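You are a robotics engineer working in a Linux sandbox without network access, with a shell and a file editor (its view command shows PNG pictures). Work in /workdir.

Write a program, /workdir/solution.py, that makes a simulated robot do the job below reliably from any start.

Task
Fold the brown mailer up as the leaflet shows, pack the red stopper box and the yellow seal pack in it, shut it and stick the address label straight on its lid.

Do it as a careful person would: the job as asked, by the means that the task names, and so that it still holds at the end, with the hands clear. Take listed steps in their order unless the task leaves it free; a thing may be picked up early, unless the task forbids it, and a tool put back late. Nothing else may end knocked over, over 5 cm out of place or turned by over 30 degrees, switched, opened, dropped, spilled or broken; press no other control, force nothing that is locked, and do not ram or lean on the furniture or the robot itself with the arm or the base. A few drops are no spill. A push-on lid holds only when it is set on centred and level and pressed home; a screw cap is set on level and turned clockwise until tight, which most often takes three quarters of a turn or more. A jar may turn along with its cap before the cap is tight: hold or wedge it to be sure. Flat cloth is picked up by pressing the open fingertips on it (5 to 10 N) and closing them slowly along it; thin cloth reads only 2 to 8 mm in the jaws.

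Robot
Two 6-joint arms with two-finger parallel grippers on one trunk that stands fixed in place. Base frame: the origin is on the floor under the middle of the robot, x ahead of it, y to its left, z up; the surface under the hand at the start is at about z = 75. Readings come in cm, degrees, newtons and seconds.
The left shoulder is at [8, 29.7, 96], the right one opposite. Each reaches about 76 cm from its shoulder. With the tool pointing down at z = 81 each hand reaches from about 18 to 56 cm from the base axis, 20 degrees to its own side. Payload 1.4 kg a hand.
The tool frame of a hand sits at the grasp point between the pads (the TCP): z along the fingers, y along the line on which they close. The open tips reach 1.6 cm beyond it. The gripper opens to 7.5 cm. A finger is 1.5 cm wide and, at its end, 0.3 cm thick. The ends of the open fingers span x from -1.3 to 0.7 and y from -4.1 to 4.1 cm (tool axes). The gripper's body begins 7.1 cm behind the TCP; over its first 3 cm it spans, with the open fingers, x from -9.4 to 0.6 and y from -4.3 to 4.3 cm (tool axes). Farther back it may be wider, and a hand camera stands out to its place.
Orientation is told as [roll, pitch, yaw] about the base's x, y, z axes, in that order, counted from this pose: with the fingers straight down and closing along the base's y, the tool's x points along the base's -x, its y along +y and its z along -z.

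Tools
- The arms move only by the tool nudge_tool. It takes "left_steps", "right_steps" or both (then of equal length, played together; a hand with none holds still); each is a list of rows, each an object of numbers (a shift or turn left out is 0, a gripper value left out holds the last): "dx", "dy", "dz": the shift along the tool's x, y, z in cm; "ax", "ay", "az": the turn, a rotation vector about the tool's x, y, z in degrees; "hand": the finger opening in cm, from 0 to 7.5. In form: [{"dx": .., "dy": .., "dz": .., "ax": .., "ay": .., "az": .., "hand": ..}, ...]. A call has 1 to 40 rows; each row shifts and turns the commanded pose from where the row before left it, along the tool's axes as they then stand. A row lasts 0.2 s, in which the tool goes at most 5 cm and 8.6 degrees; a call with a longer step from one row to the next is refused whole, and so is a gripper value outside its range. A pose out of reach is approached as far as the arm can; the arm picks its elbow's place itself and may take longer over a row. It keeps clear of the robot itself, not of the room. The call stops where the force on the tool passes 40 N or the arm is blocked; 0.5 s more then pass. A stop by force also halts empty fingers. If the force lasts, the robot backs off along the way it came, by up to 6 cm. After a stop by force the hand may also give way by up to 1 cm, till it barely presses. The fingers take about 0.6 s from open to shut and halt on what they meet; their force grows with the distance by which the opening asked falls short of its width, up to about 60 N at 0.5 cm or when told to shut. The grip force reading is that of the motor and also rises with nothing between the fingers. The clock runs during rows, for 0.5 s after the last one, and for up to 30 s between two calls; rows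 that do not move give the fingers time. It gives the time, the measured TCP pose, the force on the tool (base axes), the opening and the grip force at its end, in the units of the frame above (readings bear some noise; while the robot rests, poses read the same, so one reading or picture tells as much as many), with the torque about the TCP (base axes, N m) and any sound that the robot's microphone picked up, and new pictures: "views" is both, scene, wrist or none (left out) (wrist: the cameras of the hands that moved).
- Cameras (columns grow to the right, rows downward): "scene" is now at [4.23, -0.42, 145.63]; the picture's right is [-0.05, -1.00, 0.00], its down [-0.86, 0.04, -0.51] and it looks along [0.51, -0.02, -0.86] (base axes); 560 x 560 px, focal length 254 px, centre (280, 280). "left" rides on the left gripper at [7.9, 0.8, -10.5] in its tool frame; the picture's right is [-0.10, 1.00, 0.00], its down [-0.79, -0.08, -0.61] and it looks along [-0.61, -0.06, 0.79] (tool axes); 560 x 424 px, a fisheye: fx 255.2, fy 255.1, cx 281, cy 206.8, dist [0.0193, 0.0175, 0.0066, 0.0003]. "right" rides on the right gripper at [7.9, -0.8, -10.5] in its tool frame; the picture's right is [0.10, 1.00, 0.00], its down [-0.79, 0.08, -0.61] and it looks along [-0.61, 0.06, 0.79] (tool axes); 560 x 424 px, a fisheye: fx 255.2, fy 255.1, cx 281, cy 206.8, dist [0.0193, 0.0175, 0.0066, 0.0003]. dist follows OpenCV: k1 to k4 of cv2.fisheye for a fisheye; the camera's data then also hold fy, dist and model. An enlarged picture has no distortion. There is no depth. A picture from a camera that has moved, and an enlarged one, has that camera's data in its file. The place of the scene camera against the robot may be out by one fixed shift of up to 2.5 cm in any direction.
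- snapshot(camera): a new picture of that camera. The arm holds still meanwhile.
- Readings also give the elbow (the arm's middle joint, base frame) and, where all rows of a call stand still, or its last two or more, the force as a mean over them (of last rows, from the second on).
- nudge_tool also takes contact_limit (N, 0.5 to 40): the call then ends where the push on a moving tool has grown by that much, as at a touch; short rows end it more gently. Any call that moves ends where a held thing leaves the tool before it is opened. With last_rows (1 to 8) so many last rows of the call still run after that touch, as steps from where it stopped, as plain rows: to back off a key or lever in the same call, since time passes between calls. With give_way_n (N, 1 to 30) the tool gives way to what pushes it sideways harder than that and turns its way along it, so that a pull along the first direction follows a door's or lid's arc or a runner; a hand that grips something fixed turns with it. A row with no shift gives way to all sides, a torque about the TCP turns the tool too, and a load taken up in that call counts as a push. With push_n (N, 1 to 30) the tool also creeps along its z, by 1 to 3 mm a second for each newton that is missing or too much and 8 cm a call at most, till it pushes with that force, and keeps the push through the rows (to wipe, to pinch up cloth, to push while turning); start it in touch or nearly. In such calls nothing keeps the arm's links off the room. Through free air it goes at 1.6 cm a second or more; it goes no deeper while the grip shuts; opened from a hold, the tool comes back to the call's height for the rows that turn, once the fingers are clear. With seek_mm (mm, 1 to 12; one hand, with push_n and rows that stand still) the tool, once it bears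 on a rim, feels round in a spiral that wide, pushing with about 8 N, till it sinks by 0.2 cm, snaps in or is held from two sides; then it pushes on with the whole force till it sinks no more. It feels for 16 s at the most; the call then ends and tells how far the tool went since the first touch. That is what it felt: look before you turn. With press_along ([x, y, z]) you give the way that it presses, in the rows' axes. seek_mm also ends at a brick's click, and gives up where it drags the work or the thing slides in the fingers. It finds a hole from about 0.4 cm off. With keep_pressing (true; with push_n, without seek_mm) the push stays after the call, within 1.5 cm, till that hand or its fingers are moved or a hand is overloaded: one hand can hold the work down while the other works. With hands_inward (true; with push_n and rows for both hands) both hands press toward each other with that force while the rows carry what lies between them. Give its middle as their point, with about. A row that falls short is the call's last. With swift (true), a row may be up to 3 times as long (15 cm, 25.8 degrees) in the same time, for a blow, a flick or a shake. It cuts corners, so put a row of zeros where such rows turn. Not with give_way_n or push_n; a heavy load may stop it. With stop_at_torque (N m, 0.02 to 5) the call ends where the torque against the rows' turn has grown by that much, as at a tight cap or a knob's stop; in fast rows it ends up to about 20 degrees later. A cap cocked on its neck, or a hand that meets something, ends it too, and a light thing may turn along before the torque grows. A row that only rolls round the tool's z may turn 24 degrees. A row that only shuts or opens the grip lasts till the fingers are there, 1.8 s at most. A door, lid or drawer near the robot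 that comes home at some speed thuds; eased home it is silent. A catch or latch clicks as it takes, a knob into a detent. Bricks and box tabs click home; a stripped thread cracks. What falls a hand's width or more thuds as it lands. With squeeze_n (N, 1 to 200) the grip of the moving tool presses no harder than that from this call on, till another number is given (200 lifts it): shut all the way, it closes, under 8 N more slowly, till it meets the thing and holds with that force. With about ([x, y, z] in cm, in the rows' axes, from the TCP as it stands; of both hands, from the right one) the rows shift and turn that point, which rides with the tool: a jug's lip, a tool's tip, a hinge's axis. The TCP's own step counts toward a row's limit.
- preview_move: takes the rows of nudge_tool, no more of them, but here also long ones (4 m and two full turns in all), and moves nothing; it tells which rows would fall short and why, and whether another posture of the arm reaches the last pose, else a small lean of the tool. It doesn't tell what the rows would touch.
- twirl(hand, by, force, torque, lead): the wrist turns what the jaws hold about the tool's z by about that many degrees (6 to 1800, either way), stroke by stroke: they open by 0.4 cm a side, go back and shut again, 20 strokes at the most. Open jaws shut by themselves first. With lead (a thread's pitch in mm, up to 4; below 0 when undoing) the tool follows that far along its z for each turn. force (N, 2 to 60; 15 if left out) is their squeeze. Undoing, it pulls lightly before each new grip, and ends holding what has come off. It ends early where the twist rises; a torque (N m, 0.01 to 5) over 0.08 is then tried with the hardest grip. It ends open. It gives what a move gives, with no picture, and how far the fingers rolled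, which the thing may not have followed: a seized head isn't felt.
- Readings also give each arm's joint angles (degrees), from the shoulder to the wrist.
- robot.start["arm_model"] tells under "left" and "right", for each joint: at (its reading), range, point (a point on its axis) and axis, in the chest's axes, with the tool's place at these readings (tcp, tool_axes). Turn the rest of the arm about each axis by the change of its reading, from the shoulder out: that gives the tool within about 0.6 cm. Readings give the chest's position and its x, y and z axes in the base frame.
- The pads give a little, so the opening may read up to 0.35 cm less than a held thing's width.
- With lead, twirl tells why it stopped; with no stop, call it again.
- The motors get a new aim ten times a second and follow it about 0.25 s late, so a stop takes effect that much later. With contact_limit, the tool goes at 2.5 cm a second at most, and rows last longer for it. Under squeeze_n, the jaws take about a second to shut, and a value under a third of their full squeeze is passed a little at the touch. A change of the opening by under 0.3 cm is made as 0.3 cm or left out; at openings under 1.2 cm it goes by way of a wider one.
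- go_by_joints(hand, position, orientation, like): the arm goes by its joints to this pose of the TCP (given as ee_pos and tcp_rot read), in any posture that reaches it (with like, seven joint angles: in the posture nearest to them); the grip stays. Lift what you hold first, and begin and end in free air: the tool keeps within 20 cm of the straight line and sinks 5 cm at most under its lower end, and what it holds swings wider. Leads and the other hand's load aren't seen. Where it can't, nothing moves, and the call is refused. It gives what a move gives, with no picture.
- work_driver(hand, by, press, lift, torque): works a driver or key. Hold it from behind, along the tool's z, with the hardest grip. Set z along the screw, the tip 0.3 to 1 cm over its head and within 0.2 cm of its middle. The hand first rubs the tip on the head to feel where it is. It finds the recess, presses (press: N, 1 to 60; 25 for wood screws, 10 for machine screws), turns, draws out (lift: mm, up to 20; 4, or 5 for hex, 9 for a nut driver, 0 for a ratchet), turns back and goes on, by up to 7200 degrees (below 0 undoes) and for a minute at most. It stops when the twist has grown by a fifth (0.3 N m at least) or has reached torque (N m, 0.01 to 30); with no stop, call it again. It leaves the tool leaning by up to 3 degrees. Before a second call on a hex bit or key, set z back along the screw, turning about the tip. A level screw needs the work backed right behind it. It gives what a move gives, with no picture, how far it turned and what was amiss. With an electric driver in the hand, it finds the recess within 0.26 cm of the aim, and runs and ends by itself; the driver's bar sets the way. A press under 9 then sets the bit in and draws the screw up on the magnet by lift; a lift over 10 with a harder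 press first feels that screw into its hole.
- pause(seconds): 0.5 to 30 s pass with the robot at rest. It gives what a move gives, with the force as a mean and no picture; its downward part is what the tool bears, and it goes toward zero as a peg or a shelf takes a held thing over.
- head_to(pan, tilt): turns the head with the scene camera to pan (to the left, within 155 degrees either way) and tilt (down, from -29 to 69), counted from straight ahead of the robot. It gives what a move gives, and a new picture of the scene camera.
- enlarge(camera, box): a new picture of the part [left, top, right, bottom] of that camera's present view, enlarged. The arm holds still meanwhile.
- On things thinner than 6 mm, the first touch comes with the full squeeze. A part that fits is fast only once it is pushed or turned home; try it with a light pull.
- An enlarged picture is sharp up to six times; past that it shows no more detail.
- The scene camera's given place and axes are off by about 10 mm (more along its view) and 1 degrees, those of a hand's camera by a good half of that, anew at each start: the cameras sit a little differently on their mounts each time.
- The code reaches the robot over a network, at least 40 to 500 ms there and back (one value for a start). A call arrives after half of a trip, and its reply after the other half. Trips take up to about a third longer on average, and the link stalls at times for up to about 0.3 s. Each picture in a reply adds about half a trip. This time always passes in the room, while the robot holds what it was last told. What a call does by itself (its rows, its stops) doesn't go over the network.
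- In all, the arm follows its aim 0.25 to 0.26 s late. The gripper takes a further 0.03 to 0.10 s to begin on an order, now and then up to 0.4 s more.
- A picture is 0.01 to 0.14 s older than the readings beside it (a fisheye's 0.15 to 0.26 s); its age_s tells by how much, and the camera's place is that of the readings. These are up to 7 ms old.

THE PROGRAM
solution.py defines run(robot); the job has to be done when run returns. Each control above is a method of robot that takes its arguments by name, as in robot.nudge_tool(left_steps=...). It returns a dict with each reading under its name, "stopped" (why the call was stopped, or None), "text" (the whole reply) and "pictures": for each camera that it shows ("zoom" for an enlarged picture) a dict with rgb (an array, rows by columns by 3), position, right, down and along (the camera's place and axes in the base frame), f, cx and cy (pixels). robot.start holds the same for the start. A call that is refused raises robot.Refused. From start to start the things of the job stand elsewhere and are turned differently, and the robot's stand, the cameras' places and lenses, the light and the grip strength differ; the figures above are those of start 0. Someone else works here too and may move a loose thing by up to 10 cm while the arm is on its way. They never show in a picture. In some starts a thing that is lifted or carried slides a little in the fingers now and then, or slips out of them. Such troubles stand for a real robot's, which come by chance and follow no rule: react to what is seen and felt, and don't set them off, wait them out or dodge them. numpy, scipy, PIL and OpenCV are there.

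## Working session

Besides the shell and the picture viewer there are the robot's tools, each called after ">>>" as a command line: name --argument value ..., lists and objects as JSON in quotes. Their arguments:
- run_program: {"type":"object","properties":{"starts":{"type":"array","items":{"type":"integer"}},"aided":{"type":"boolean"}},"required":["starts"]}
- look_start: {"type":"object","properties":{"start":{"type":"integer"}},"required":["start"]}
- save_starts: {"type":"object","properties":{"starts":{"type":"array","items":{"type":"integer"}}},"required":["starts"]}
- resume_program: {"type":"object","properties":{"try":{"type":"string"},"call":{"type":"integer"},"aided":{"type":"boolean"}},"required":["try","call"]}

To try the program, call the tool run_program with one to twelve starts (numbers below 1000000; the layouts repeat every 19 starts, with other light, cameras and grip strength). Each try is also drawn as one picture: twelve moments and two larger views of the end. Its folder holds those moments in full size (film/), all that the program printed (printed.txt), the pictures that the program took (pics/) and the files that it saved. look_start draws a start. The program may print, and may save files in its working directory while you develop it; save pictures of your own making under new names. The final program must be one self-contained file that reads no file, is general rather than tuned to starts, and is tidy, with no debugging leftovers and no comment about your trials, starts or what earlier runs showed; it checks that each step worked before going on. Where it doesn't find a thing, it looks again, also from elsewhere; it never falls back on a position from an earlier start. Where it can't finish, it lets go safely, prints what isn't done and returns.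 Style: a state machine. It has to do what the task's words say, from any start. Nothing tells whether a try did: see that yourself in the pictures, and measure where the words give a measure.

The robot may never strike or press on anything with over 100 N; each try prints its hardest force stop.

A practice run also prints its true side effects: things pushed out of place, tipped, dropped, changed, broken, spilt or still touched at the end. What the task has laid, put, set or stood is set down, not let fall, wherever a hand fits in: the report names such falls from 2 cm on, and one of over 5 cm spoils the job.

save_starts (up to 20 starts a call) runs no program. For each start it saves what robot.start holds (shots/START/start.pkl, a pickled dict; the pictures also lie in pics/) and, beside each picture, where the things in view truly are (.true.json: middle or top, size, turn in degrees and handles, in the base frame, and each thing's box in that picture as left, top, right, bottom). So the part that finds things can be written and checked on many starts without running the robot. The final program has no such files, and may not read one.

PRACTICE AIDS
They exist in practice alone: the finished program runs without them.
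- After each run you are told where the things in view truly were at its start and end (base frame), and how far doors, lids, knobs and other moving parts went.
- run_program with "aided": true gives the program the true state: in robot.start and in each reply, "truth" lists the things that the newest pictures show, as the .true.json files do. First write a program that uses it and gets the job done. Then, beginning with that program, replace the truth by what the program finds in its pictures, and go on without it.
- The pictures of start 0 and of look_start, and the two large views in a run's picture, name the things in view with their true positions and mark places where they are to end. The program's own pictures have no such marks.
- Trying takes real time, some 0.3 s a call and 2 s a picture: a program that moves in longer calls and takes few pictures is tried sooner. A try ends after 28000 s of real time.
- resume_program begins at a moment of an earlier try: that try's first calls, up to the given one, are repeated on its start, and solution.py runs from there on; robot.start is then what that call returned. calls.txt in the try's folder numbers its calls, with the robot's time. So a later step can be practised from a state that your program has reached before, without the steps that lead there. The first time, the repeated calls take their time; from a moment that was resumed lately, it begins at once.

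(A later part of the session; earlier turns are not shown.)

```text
truly, at the start (base frame, cm): brown mailer middle [41.5, -6.8, 75.1], turned -79.0 degrees; red stopper box middle [58.0, 17.6, 76.4], turned -168.0 degrees; brown mailer inside top [41.9, -6.8, 75.3], turned -79.0 degrees; yellow seal pack middle [47.1, 26.1, 75.9], turned -67.0 degrees; address label middle [41.7, -41.3, 82.5], turned -105.0 degrees; brown mailer front wall middle [32.0, -8.7, 75.1], turned to 0.0 degrees (shut 90.0, open 0.0); brown mailer right front ear middle [34.5, -20.7, 75.1], turned to -0.0 degrees (shut 90.0, open 0.0); brown mailer right outer wall middle [44.1, -20.0, 75.1], turned to 0.0 degrees (shut 90.0, open 0.0); brown mailer left front ear middle [29.7, 3.3, 75.1], turned to -0.0 degrees (shut 90.0, open 0.0); brown mailer right wall top middle [44.8, -23.8, 75.1], turned to 0.0 degrees (shut 90.0, open 0.0); brown mailer right inner wall middle [45.6, -27.6, 75.1], turned to 0.0 degrees (shut 90.0, open 0.0); brown mailer left outer wall middle [38.9, 6.3, 75.1], turned to 0.0 degrees (shut 90.0, open 0.0); brown mailer back wall middle [51.0, -5.0, 75.1], turned to -0.0 degrees (shut 90.0, open 0.0); brown mailer right back ear middle [53.2, -17.0, 75.1], turned to 0.0 degrees (shut 90.0, open 0.0); brown mailer left wall top middle [38.1, 10.1, 75.1], turned to 0.0 degrees (shut 90.0, open 0.0); brown mailer left back ear middle [48.5, 7.0, 75.1], turned to 0.0 degrees (shut 90.0, open 0.0)
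truly, at the end (base frame, cm): brown mailer middle [43.2, 6.1, 75.1], turned -87.0 degrees; red stopper box middle [43.4, 9.3, 76.7], turned -178.0 degrees; address label middle [44.4, 4.0, 82.2], turned -87.0 degrees; label feeder middle [45.6, -42.4, 78.7], turned -105.0 degrees; brown mailer left wall top middle [42.7, 15.6, 82.3], turned to 83.9 degrees (shut 90.0, open 0.0); brown mailer left outer wall middle [42.7, 15.9, 78.7], turned to 89.6 degrees (shut 90.0, open 0.0); brown mailer left inner wall middle [42.7, 15.2, 78.8], turned to 95.6 degrees (shut 90.0, open 0.0); brown mailer left lid wing middle [42.8, 14.8, 79.4], turned to 89.1 degrees (shut 90.0, open 0.0); red scrap tray middle [41.5, -67.0, 76.7], turned -90.0 degrees; brown mailer front wall middle [37.0, 5.7, 78.7], turned to 89.3 degrees (shut 90.0, open 0.0); brown mailer tuck flap middle [37.3, 5.7, 78.6], turned to 88.5 degrees (shut 90.0, open 0.0); brown mailer lid middle [43.3, 6.1, 82.0], turned to 91.1 degrees (shut 90.0, open 0.0)
truly, parts that move: brown mailer front wall turns from 90 (shut) to 0 (open) degrees: 0 at the start, 0 to 160.9 on the way, 89.3 at the end; brown mailer right front ear turns from 90 (shut) to 0 (open) degrees: -0 at the start, -76.7 to 159.2 on the way, 89.6 at the end; brown mailer right outer wall turns from 90 (shut) to 0 (open) degrees: 0 at the start, -0.2 to 90.3 on the way, 89.6 at the end; brown mailer left front ear turns from 90 (shut) to 0 (open) degrees: -0 at the start, -76.7 to 158.1 on the way, 89.6 at the end; brown mailer right wall top turns from 90 (shut) to 0 (open) degrees: 0 at the start, 0 to 99.4 on the way, 83.8 at the end; brown mailer right inner wall turns from 90 (shut) to 0 (open) degrees: 0 at the start, 0 to 109.6 on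 the way, 95.6 at the end; brown mailer left outer wall turns from 90 (shut) to 0 (open) degrees: 0 at the start, -0.7 to 90.3 on the way, 89.6 at the end; brown mailer back wall turns from 90 (shut) to 0 (open) degrees: -0 at the start, -0.8 to 91.1 on the way, 91.1 at the end
Trouble in fold_back_ears: the yellow seal pack has been moved
Done. The label lies 0 degrees off straight, 0.9 cm from its mark.

start 1711: the program ran to its end; ended at 774 s after 370 calls; force stops 0; side effects: none; picture: runs/053_start1711/film.png
truly, at the start (base frame, cm): brown mailer middle [42.8, 10.3, 75.1], turned -58.0 degrees; red stopper box middle [39.3, 44.2, 76.4], turned 102.0 degrees; brown mailer inside top [43.1, 10.5, 75.3], turned -58.0 degrees; yellow seal pack middle [56.3, 44.5, 75.9], turned 173.0 degrees; address label middle [57.1, -29.1, 82.5], turned -114.0 degrees; brown mailer left inner wall middle [31.6, 28.2, 75.1], turned to 0.0 degrees (shut 90.0, open 0.0); brown mailer left wall top middle [33.6, 25.0, 75.1], turned to 0.0 degrees (shut 90.0, open 0.0); brown mailer left outer wall middle [35.7, 21.7, 75.1], turned to 0.0 degrees (shut 90.0, open 0.0); brown mailer front wall middle [34.6, 5.2, 75.1], turned to 0.0 degrees (shut 90.0, open 0.0); brown mailer left front ear middle [28.2, 15.6, 75.1], turned to -0.0 degrees (shut 90.0, open 0.0); brown mailer left back ear middle [44.4, 25.8, 75.1], turned to 0.0 degrees (shut 90.0, open 0.0); brown mailer right front ear middle [41.2, -5.2, 75.1], turned to -0.0 degrees (shut 90.0, open 0.0); brown mailer left lid wing middle [53.1, 30.2, 75.1], turned to 0.0 degrees (shut 90.0, open 0.0); brown mailer right outer wall middle [49.9, -1.0, 75.1], turned to 0.0 degrees (shut 90.0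, open 0.0); brown mailer back wall middle [51.0, 15.5, 75.1], turned to -0.0 degrees (shut 90.0, open 0.0); brown mailer right wall top middle [52.0, -4.3, 75.1], turned to 0.0 degrees (shut 90.0, open 0.0)
truly, at the end (base frame, cm): brown mailer middle [42.1, 6.7, 75.1], turned -88.0 degrees; red stopper box middle [42.9, 9.8, 76.7], turned 1.0 degrees; address label middle [43.3, 5.0, 82.2], turned -89.0 degrees; brown mailer left wall top middle [41.7, 16.2, 82.3], turned to 88.1 degrees (shut 90.0, open 0.0); brown mailer left outer wall middle [41.7, 16.6, 78.7], turned to 89.6 degrees (shut 90.0, open 0.0); brown mailer left inner wall middle [41.8, 15.8, 78.8], turned to 91.4 degrees (shut 90.0, open 0.0); brown mailer left lid wing middle [41.9, 15.4, 79.4], turned to 89.1 degrees (shut 90.0, open 0.0); red scrap tray middle [51.5, -52.0, 76.7], turned -90.0 degrees; brown mailer front wall middle [35.9, 6.5, 78.7], turned to 89.3 degrees (shut 90.0, open 0.0); brown mailer tuck flap middle [36.2, 6.5, 78.6], turned to 88.5 degrees (shut 90.0, open 0.0); brown mailer lid middle [42.1, 6.7, 82.0], turned to 91.2 degrees (shut 90.0, open 0.0)
truly, parts that move: brown mailer left inner wall turns from 90 (shut) to 0 (open) degrees: 0 at the start, 0 to 109.7 on the way, 91.4 at the end; brown mailer left wall top turns from 90 (shut) to 0 (open) degrees: 0 at the start, 0 to 99.6 on the way, 88.1 at the end; brown mailer left outer wall turns from 90 (shut) to 0 (open) degrees: 0 at the start, -0.9 to 90.3 on the way, 89.6 at the end; brown mailer front wall turns from 90 (shut) to 0 (open) degrees: 0 at the start, 0 to 161 on the way, 89.3 at the end; brown mailer left front ear turns from 90 (shut) to 0 (open) degrees: -0 at the start, -77.1 to 158.4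 on the way, 89.5 at the end; brown mailer left back ear turns from 90 (shut) to 0 (open) degrees: 0 at the start, 0 to 172 on the way, 89.6 at the end; brown mailer right front ear turns from 90 (shut) to 0 (open) degrees: -0 at the start, -77.1 to 157 on the way, 89.5 at the end; brown mailer left lid wing turns from 90 (shut) to 0 (open) degrees: 0 at the start, 0 to 92 on the way, 89.1 at the end
Done. The label lies 1 degrees off straight, 0.9 cm from its mark.

start 1715: the program ran to its end; ended at 833 s after 388 calls; force stops 0; side effects: none; picture: runs/053_start1715/film.png
truly, at the start (base frame, cm): brown mailer middle [26.0, -8.1, 75.1], turned -108.0 degrees; red stopper box middle [47.2, 12.9, 76.4], turned -14.0 degrees; brown mailer inside top [26.3, -8.2, 75.3], turned -108.0 degrees; yellow seal pack middle [35.5, 28.3, 75.9], turned -163.0 degrees; address label middle [40.5, -40.8, 82.5], turned -73.0 degrees; brown mailer left inner wall middle [32.6, 11.9, 75.1], turned to 0.0 degrees (shut 90.0, open 0.0); brown mailer left wall top middle [31.4, 8.3, 75.1], turned to 0.0 degrees (shut 90.0, open 0.0); brown mailer left outer wall middle [30.2, 4.6, 75.1], turned to 0.0 degrees (shut 90.0, open 0.0); brown mailer left front ear middle [20.8, 6.5, 75.1], turned to -0.0 degrees (shut 90.0, open 0.0); brown mailer left back ear middle [38.9, 0.5, 75.1], turned to 0.0 degrees (shut 90.0, open 0.0); brown mailer back wall middle [35.2, -11.2, 75.1], turned to -0.0 degrees (shut 90.0, open 0.0); brown mailer right back ear middle [31.2, -22.8, 75.1], turned to 0.0 degrees (shut 90.0, open 0.0); brown mailer right outer wall middle [21.7, -20.8, 75.1], turned to 0.0 degrees (shut 90.0, open 0.0); brown mailer right wall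 top middle [20.5, -24.5, 75.1], turned to 0.0 degrees (shut 90.0, open 0.0); brown mailer front wall middle [16.8, -5.1, 75.1], turned to 0.0 degrees (shut 90.0, open 0.0); brown mailer left lid wing middle [47.8, -3.4, 75.1], turned to 0.0 degrees (shut 90.0, open 0.0)
truly, at the end (base frame, cm): brown mailer middle [42.6, 6.5, 75.1], turned -85.0 degrees; red stopper box middle [42.7, 9.8, 76.7], turned 5.0 degrees; address label middle [43.8, 4.6, 82.2], turned -85.0 degrees; label feeder middle [44.4, -39.6, 78.7], turned -73.0 degrees; brown mailer left wall top middle [41.8, 15.9, 82.3], turned to 82.9 degrees (shut 90.0, open 0.0); brown mailer left outer wall middle [41.8, 16.3, 78.7], turned to 89.7 degrees (shut 90.0, open 0.0); brown mailer left inner wall middle [41.8, 15.6, 78.8], turned to 96.5 degrees (shut 90.0, open 0.0); brown mailer left lid wing middle [42.0, 15.2, 79.4], turned to 89.1 degrees (shut 90.0, open 0.0); red scrap tray middle [41.5, -67.0, 76.7], turned -90.0 degrees; brown mailer front wall middle [36.4, 5.9, 78.7], turned to 89.3 degrees (shut 90.0, open 0.0); brown mailer tuck flap middle [36.7, 5.9, 78.6], turned to 88.5 degrees (shut 90.0, open 0.0); brown mailer lid middle [42.6, 6.5, 82.0], turned to 91.2 degrees (shut 90.0, open 0.0)
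truly, parts that move: brown mailer left inner wall turns from 90 (shut) to 0 (open) degrees: 0 at the start, 0 to 110.6 on the way, 96.5 at the end; brown mailer left wall top turns from 90 (shut) to 0 (open) degrees: 0 at the start, 0 to 99.4 on the way, 82.9 at the end; brown mailer left outer wall turns from 90 (shut) to 0 (open) degrees: 0 at the start, -0.7 to 90.3 on the way, 89.7 at the end; brown mailer left front ear turns from 90 (shut) to 0 (open) degrees: -0 at the start, -76.3 to 159.3 on the way, 89.6 at the end; brown mailer left back ear turns from 90 (shut) to 0 (open) degrees: 0 at the start, 0 to 172 on the way, 89.6 at the end; brown mailer back wall turns from 90 (shut) to 0 (open) degrees: -0 at the start, -0.7 to 91.1 on the way, 91 at the end; brown mailer right back ear turns from 90 (shut) to 0 (open) degrees: 0 at the start, 0 to 170.6 on the way, 89.6 at the end; brown mailer right outer wall turns from 90 (shut) to 0 (open) degrees: 0 at the start, -0.1 to 90.3 on the way, 89.6 at the end
Trouble in fold_back_ears: did not get the yellow seal pack squarely
Done. The label lies 0 degrees off straight, 0.8 cm from its mark.

start 1716: the program ran to its end; ended at 642 s after 404 calls; force stops 0; side effects: none; picture: runs/053_start1716/film.png
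truly, at the start (base frame, cm): brown mailer middle [38.5, 2.5, 75.1], turned -85.0 degrees; red stopper box middle [20.7, 21.5, 76.4], turned 98.0 degrees; brown mailer inside top [38.9, 2.6, 75.3], turned -85.0 degrees; yellow seal pack middle [52.5, 33.0, 75.9], turned 44.0 degrees; address label middle [51.2, -23.1, 82.5], turned -101.0 degrees; brown mailer left wall top middle [37.2, 19.8, 75.1], turned to 0.0 degrees (shut 90.0, open 0.0); brown mailer left inner wall middle [36.9, 23.6, 75.1], turned to 0.0 degrees (shut 90.0, open 0.0); brown mailer left outer wall middle [37.5, 15.9, 75.1], turned to 0.0 degrees (shut 90.0, open 0.0); brown mailer right front ear middle [29.9, -10.4, 75.1], turned to -0.0 degrees (shut 90.0, open 0.0); brown mailer front wall middle [28.9, 1.8, 75.1], turned to 0.0 degrees (shut 90.0, open 0.0); brown mailer left front ear middle [28.0, 14.0, 75.1], turned to -0.0 degrees (shut 90.0, open 0.0); brown mailer left back ear middle [47.1, 15.5, 75.1], turned to 0.0 degrees (shut 90.0, open 0.0); brown mailer right outer wall middle [39.6, -10.8, 75.1], turned to 0.0 degrees (shut 90.0, open 0.0); brown mailer right wall top middle [39.9, -14.7, 75.1], turned to 0.0 degrees (shut 90.0, open 0.0); brown mailer right inner wall middle [40.2, -18.5, 75.1], turned to 0.0 degrees (shut 90.0, open 0.0); brown mailer back wall middle [48.2, 3.3, 75.1], turned to -0.0 degrees (shut 90.0, open 0.0)
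truly, at the end (base frame, cm): brown mailer middle [43.2, 5.7, 75.1], turned -94.0 degrees; red stopper box middle [20.3, 23.1, 76.4], turned 95.0 degrees; brown mailer inside top [43.6, 5.6, 75.3], turned -94.0 degrees; yellow seal pack middle [43.6, 2.3, 76.2], turned -4.0 degrees; address label middle [51.2, -23.1, 82.5], turned -101.0 degrees; red scrap tray middle [41.5, -57.0, 76.7], turned -90.0 degrees; brown mailer left wall top middle [43.8, 15.2, 82.3], turned to 87.5 degrees (shut 90.0, open 0.0); brown mailer left lid wing middle [50.2, 16.6, 88.3], turned to 1.0 degrees (shut 90.0, open 0.0); brown mailer left outer wall middle [43.8, 15.5, 78.7], turned to 89.6 degrees (shut 90.0, open 0.0); brown mailer left inner wall middle [43.8, 14.8, 78.8], turned to 91.9 degrees (shut 90.0, open 0.0); brown mailer front wall middle [37.0, 6.1, 78.7], turned to 89.1 degrees (shut 90.0, open 0.0); label feeder middle [55.1, -23.9, 78.7], turned -101.0 degrees; brown mailer tuck flap middle [49.6, 5.2, 97.4], turned to 0.8 degrees (shut 90.0, open 0.0); brown mailer right lid wing middle [48.8, -6.1, 88.3], turned to 0.2 degrees (shut 90.0, open 0.0)
truly, parts that move: brown mailer left wall top turns from 90 (shut) to 0 (open) degrees: 0 at the start, 0 to 99.3 on the way, 87.5 at the end; brown mailer left inner wall turns from 90 (shut) to 0 (open) degrees: 0 at the start, 0 to 110.9 on the way, 91.9 at the end; brown mailer left outer wall turns from 90 (shut) to 0 (open) degrees: 0 at the start, -0.9 to 90.4 on the way, 89.6 at the end; brown mailer right front ear turns from 90 (shut) to 0 (open) degrees: -0 at the start, -76.5 to 159 on the way, 89.5 at the end; brown mailer front wall turns from 90 (shut) to 0 (open) degrees: 0 at the start, 0 to 160.9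 on the way, 89.1 at the end; brown mailer left front ear turns from 90 (shut) to 0 (open) degrees: -0 at the start, -76.5 to 156.8 on the way, 89.5 at the end; brown mailer left back ear turns from 90 (shut) to 0 (open) degrees: 0 at the start, 0 to 172 on the way, 89.5 at the end; brown mailer right outer wall turns from 90 (shut) to 0 (open) degrees: 0 at the start, -0.3 to 90.3 on the way, 89.6 at the end
Trouble in pack: found no way to take the red stopper box
Trouble in pack: found no way to take the red stopper box
Trouble in pack: found no way to take the red stopper box
Trouble in pack: found no way to take the red stopper box
Trouble in pack: found no way to take the red stopper box
Trouble in pack: found no way to take the red stopper box
Trouble in pack: found no way to take the red stopper box
Trouble in pack: found no way to take the red stopper box
Trouble in pack: found no way to take the red stopper box
Trouble in pack: found no way to take the red stopper box
Trouble in pack: found no way to take the red stopper box
Trouble in pack: found no way to take the red stopper box
Trouble in pack: found no way to take the red stopper box
Not done: packing; shutting the lid; the label

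start 1718: the program ran to its end; ended at 942 s after 395 calls; force stops 0; side effects: none; picture: runs/053_start1718/film.png
truly, at the start (base frame, cm): brown mailer middle [43.3, -5.8, 75.1], turned -43.0 degrees; red stopper box middle [46.4, 30.1, 76.4], turned -48.0 degrees; brown mailer inside top [43.6, -5.5, 75.3], turned -43.0 degrees; yellow seal pack middle [63.4, 29.9, 75.9], turned -147.0 degrees; address label middle [45.5, -36.3, 82.5], turned -80.0 degrees; brown mailer left inner wall middle [27.8, 8.5, 75.1], turned to 0.0 degrees (shut 90.0, open 0.0); brown mailer left wall top middle [30.6, 5.9, 75.1], turned to 0.0 degrees (shut 90.0, open 0.0); brown mailer left outer wall middle [33.5, 3.3, 75.1], turned to 0.0 degrees (shut 90.0, open 0.0); brown mailer left back ear middle [40.8, 9.5, 75.1], turned to 0.0 degrees (shut 90.0, open 0.0); brown mailer left front ear middle [27.8, -4.5, 75.1], turned to -0.0 degrees (shut 90.0, open 0.0); brown mailer left lid wing middle [48.1, 16.0, 75.1], turned to 0.0 degrees (shut 90.0, open 0.0); brown mailer front wall middle [36.8, -12.9, 75.1], turned to 0.0 degrees (shut 90.0, open 0.0); brown mailer back wall middle [49.9, 1.3, 75.1], turned to -0.0 degrees (shut 90.0, open 0.0); brown mailer lid middle [56.4, 8.3, 75.1], turned to -0.0 degrees (shut 90.0, open 0.0); brown mailer right front ear middle [45.8, -21.2, 75.1], turned to -0.0 degrees (shut 90.0, open 0.0); brown mailer tuck flap middle [62.6, 15.1, 75.1], turned to -0.0 degrees (shut 90.0, open 0.0)
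truly, at the end (base frame, cm): brown mailer middle [42.1, 6.8, 75.1], turned -86.0 degrees; red stopper box middle [42.1, 10.0, 76.7], turned 2.0 degrees; address label middle [42.9, 5.2, 82.2], turned -86.0 degrees; brown mailer left wall top middle [41.4, 16.3, 82.3], turned to 84.7 degrees (shut 90.0, open 0.0); label feeder middle [49.5, -35.5, 78.7], turned -80.0 degrees; brown mailer left outer wall middle [41.4, 16.6, 78.7], turned to 89.6 degrees (shut 90.0, open 0.0); brown mailer left inner wall middle [41.4, 15.9, 78.8], turned to 94.7 degrees (shut 90.0, open 0.0); brown mailer left lid wing middle [41.5, 15.5, 79.4], turned to 89.2 degrees (shut 90.0, open 0.0); brown mailer front wall middle [35.9, 6.3, 78.7], turned to 89.3 degrees (shut 90.0, open 0.0); brown mailer tuck flap middle [36.2, 6.3, 78.6], turned to 88.5 degrees (shut 90.0, open 0.0); brown mailer lid middle [42.1, 6.8, 82.0], turned to 91.2 degrees (shut 90.0, open 0.0); red scrap tray middle [51.5, -62.0, 76.7], turned -90.0 degrees
truly, parts that move: brown mailer left inner wall turns from 90 (shut) to 0 (open) degrees: 0 at the start, 0 to 108.9 on the way, 94.7 at the end; brown mailer left wall top turns from 90 (shut) to 0 (open) degrees: 0 at the start, 0 to 99.6 on the way, 84.7 at the end; brown mailer left outer wall turns from 90 (shut) to 0 (open) degrees: 0 at the start, -0.9 to 90.3 on the way, 89.6 at the end; brown mailer left back ear turns from 90 (shut) to 0 (open) degrees: 0 at the start, 0 to 172 on the way, 89.6 at the end; brown mailer left front ear turns from 90 (shut) to 0 (open) degrees: -0 at the start, -75.7 to 160.1 on the way, 89.5 at the end; brown mailer left lid wing turns from 90 (shut) to 0 (open) degrees: 0 at the start, 0 to 92 on the way, 89.2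 at the end; brown mailer front wall turns from 90 (shut) to 0 (open) degrees: 0 at the start, 0 to 160.6 on the way, 89.3 at the end; brown mailer back wall turns from 90 (shut) to 0 (open) degrees: -0 at the start, -1 to 91.1 on the way, 91 at the end
Done. The label lies 0 degrees off straight, 0.5 cm from its mark.

start 1719: the program ran to its end; ended at 847 s after 387 calls; force stops 0; side effects: none; picture: runs/053_start1719/film.png
truly, at the start (base frame, cm): brown mailer middle [35.9, -0.1, 75.1], turned -85.0 degrees; red stopper box middle [49.5, 30.2, 76.4], turned 166.0 degrees; brown mailer inside top [36.3, 0.0, 75.3], turned -85.0 degrees; yellow seal pack middle [71.4, 25.8, 75.9], turned 138.0 degrees; address label middle [41.0, -39.5, 82.5], turned -91.0 degrees; brown mailer left inner wall middle [33.9, 21.0, 75.1], turned to 0.0 degrees (shut 90.0, open 0.0); brown mailer left wall top middle [34.3, 17.2, 75.1], turned to 0.0 degrees (shut 90.0, open 0.0); brown mailer left outer wall middle [34.6, 13.3, 75.1], turned to 0.0 degrees (shut 90.0, open 0.0); brown mailer left front ear middle [25.2, 11.3, 75.1], turned to -0.0 degrees (shut 90.0, open 0.0); brown mailer right front ear middle [27.5, -13.1, 75.1], turned to -0.0 degrees (shut 90.0, open 0.0); brown mailer left back ear middle [44.3, 13.0, 75.1], turned to 0.0 degrees (shut 90.0, open 0.0); brown mailer front wall middle [26.2, -0.9, 75.1], turned to 0.0 degrees (shut 90.0, open 0.0); brown mailer right outer wall middle [37.1, -13.4, 75.1], turned to 0.0 degrees (shut 90.0, open 0.0); brown mailer right wall top middle [37.5, -17.3, 75.1], turned to 0.0 degrees (shut 90.0, open 0.0); brown mailer right inner wall middle [37.8, -21.1, 75.1], turned to 0.0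 degrees (shut 90.0, open 0.0); brown mailer left lid wing middle [54.0, 13.0, 75.1], turned to 0.0 degrees (shut 90.0, open 0.0)
truly, at the end (base frame, cm): brown mailer middle [42.7, 6.6, 75.1], turned -88.0 degrees; red stopper box middle [42.8, 10.0, 76.7], turned -178.0 degrees; address label middle [43.8, 4.7, 82.2], turned -88.0 degrees; label feeder middle [45.0, -39.6, 78.7], turned -91.0 degrees; brown mailer left wall top middle [42.3, 16.1, 82.3], turned to 88.0 degrees (shut 90.0, open 0.0); brown mailer left outer wall middle [42.3, 16.5, 78.7], turned to 89.6 degrees (shut 90.0, open 0.0); brown mailer left lid wing middle [42.4, 15.3, 79.4], turned to 89.1 degrees (shut 90.0, open 0.0); brown mailer left inner wall middle [42.3, 15.7, 78.8], turned to 91.5 degrees (shut 90.0, open 0.0); brown mailer front wall middle [36.5, 6.4, 78.7], turned to 89.3 degrees (shut 90.0, open 0.0); brown mailer tuck flap middle [36.8, 6.4, 78.6], turned to 88.5 degrees (shut 90.0, open 0.0); brown mailer lid middle [42.7, 6.6, 82.0], turned to 91.2 degrees (shut 90.0, open 0.0)
truly, parts that move: brown mailer left inner wall turns from 90 (shut) to 0 (open) degrees: 0 at the start, 0 to 109.8 on the way, 91.5 at the end; brown mailer left wall top turns from 90 (shut) to 0 (open) degrees: 0 at the start, 0 to 99.5 on the way, 88 at the end; brown mailer left outer wall turns from 90 (shut) to 0 (open) degrees: 0 at the start, -0.6 to 90.3 on the way, 89.6 at the end; brown mailer left front ear turns from 90 (shut) to 0 (open) degrees: -0 at the start, -77 to 158.3 on the way, 89.5 at the end; brown mailer right front ear turns from 90 (shut) to 0 (open) degrees: -0 at the start, -77 to 158.6 on the way, 89.6 at the end; brown mailer left back ear turns from 90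 (shut) to 0 (open) degrees: 0 at the start, 0 to 172 on the way, 89.6 at the end; brown mailer front wall turns from 90 (shut) to 0 (open) degrees: 0 at the start, 0 to 161 on the way, 89.3 at the end; brown mailer right outer wall turns from 90 (shut) to 0 (open) degrees: 0 at the start, -0.3 to 90.3 on the way, 89.7 at the end
Done. The label lies 0 degrees off straight, 0.7 cm from its mark.
```

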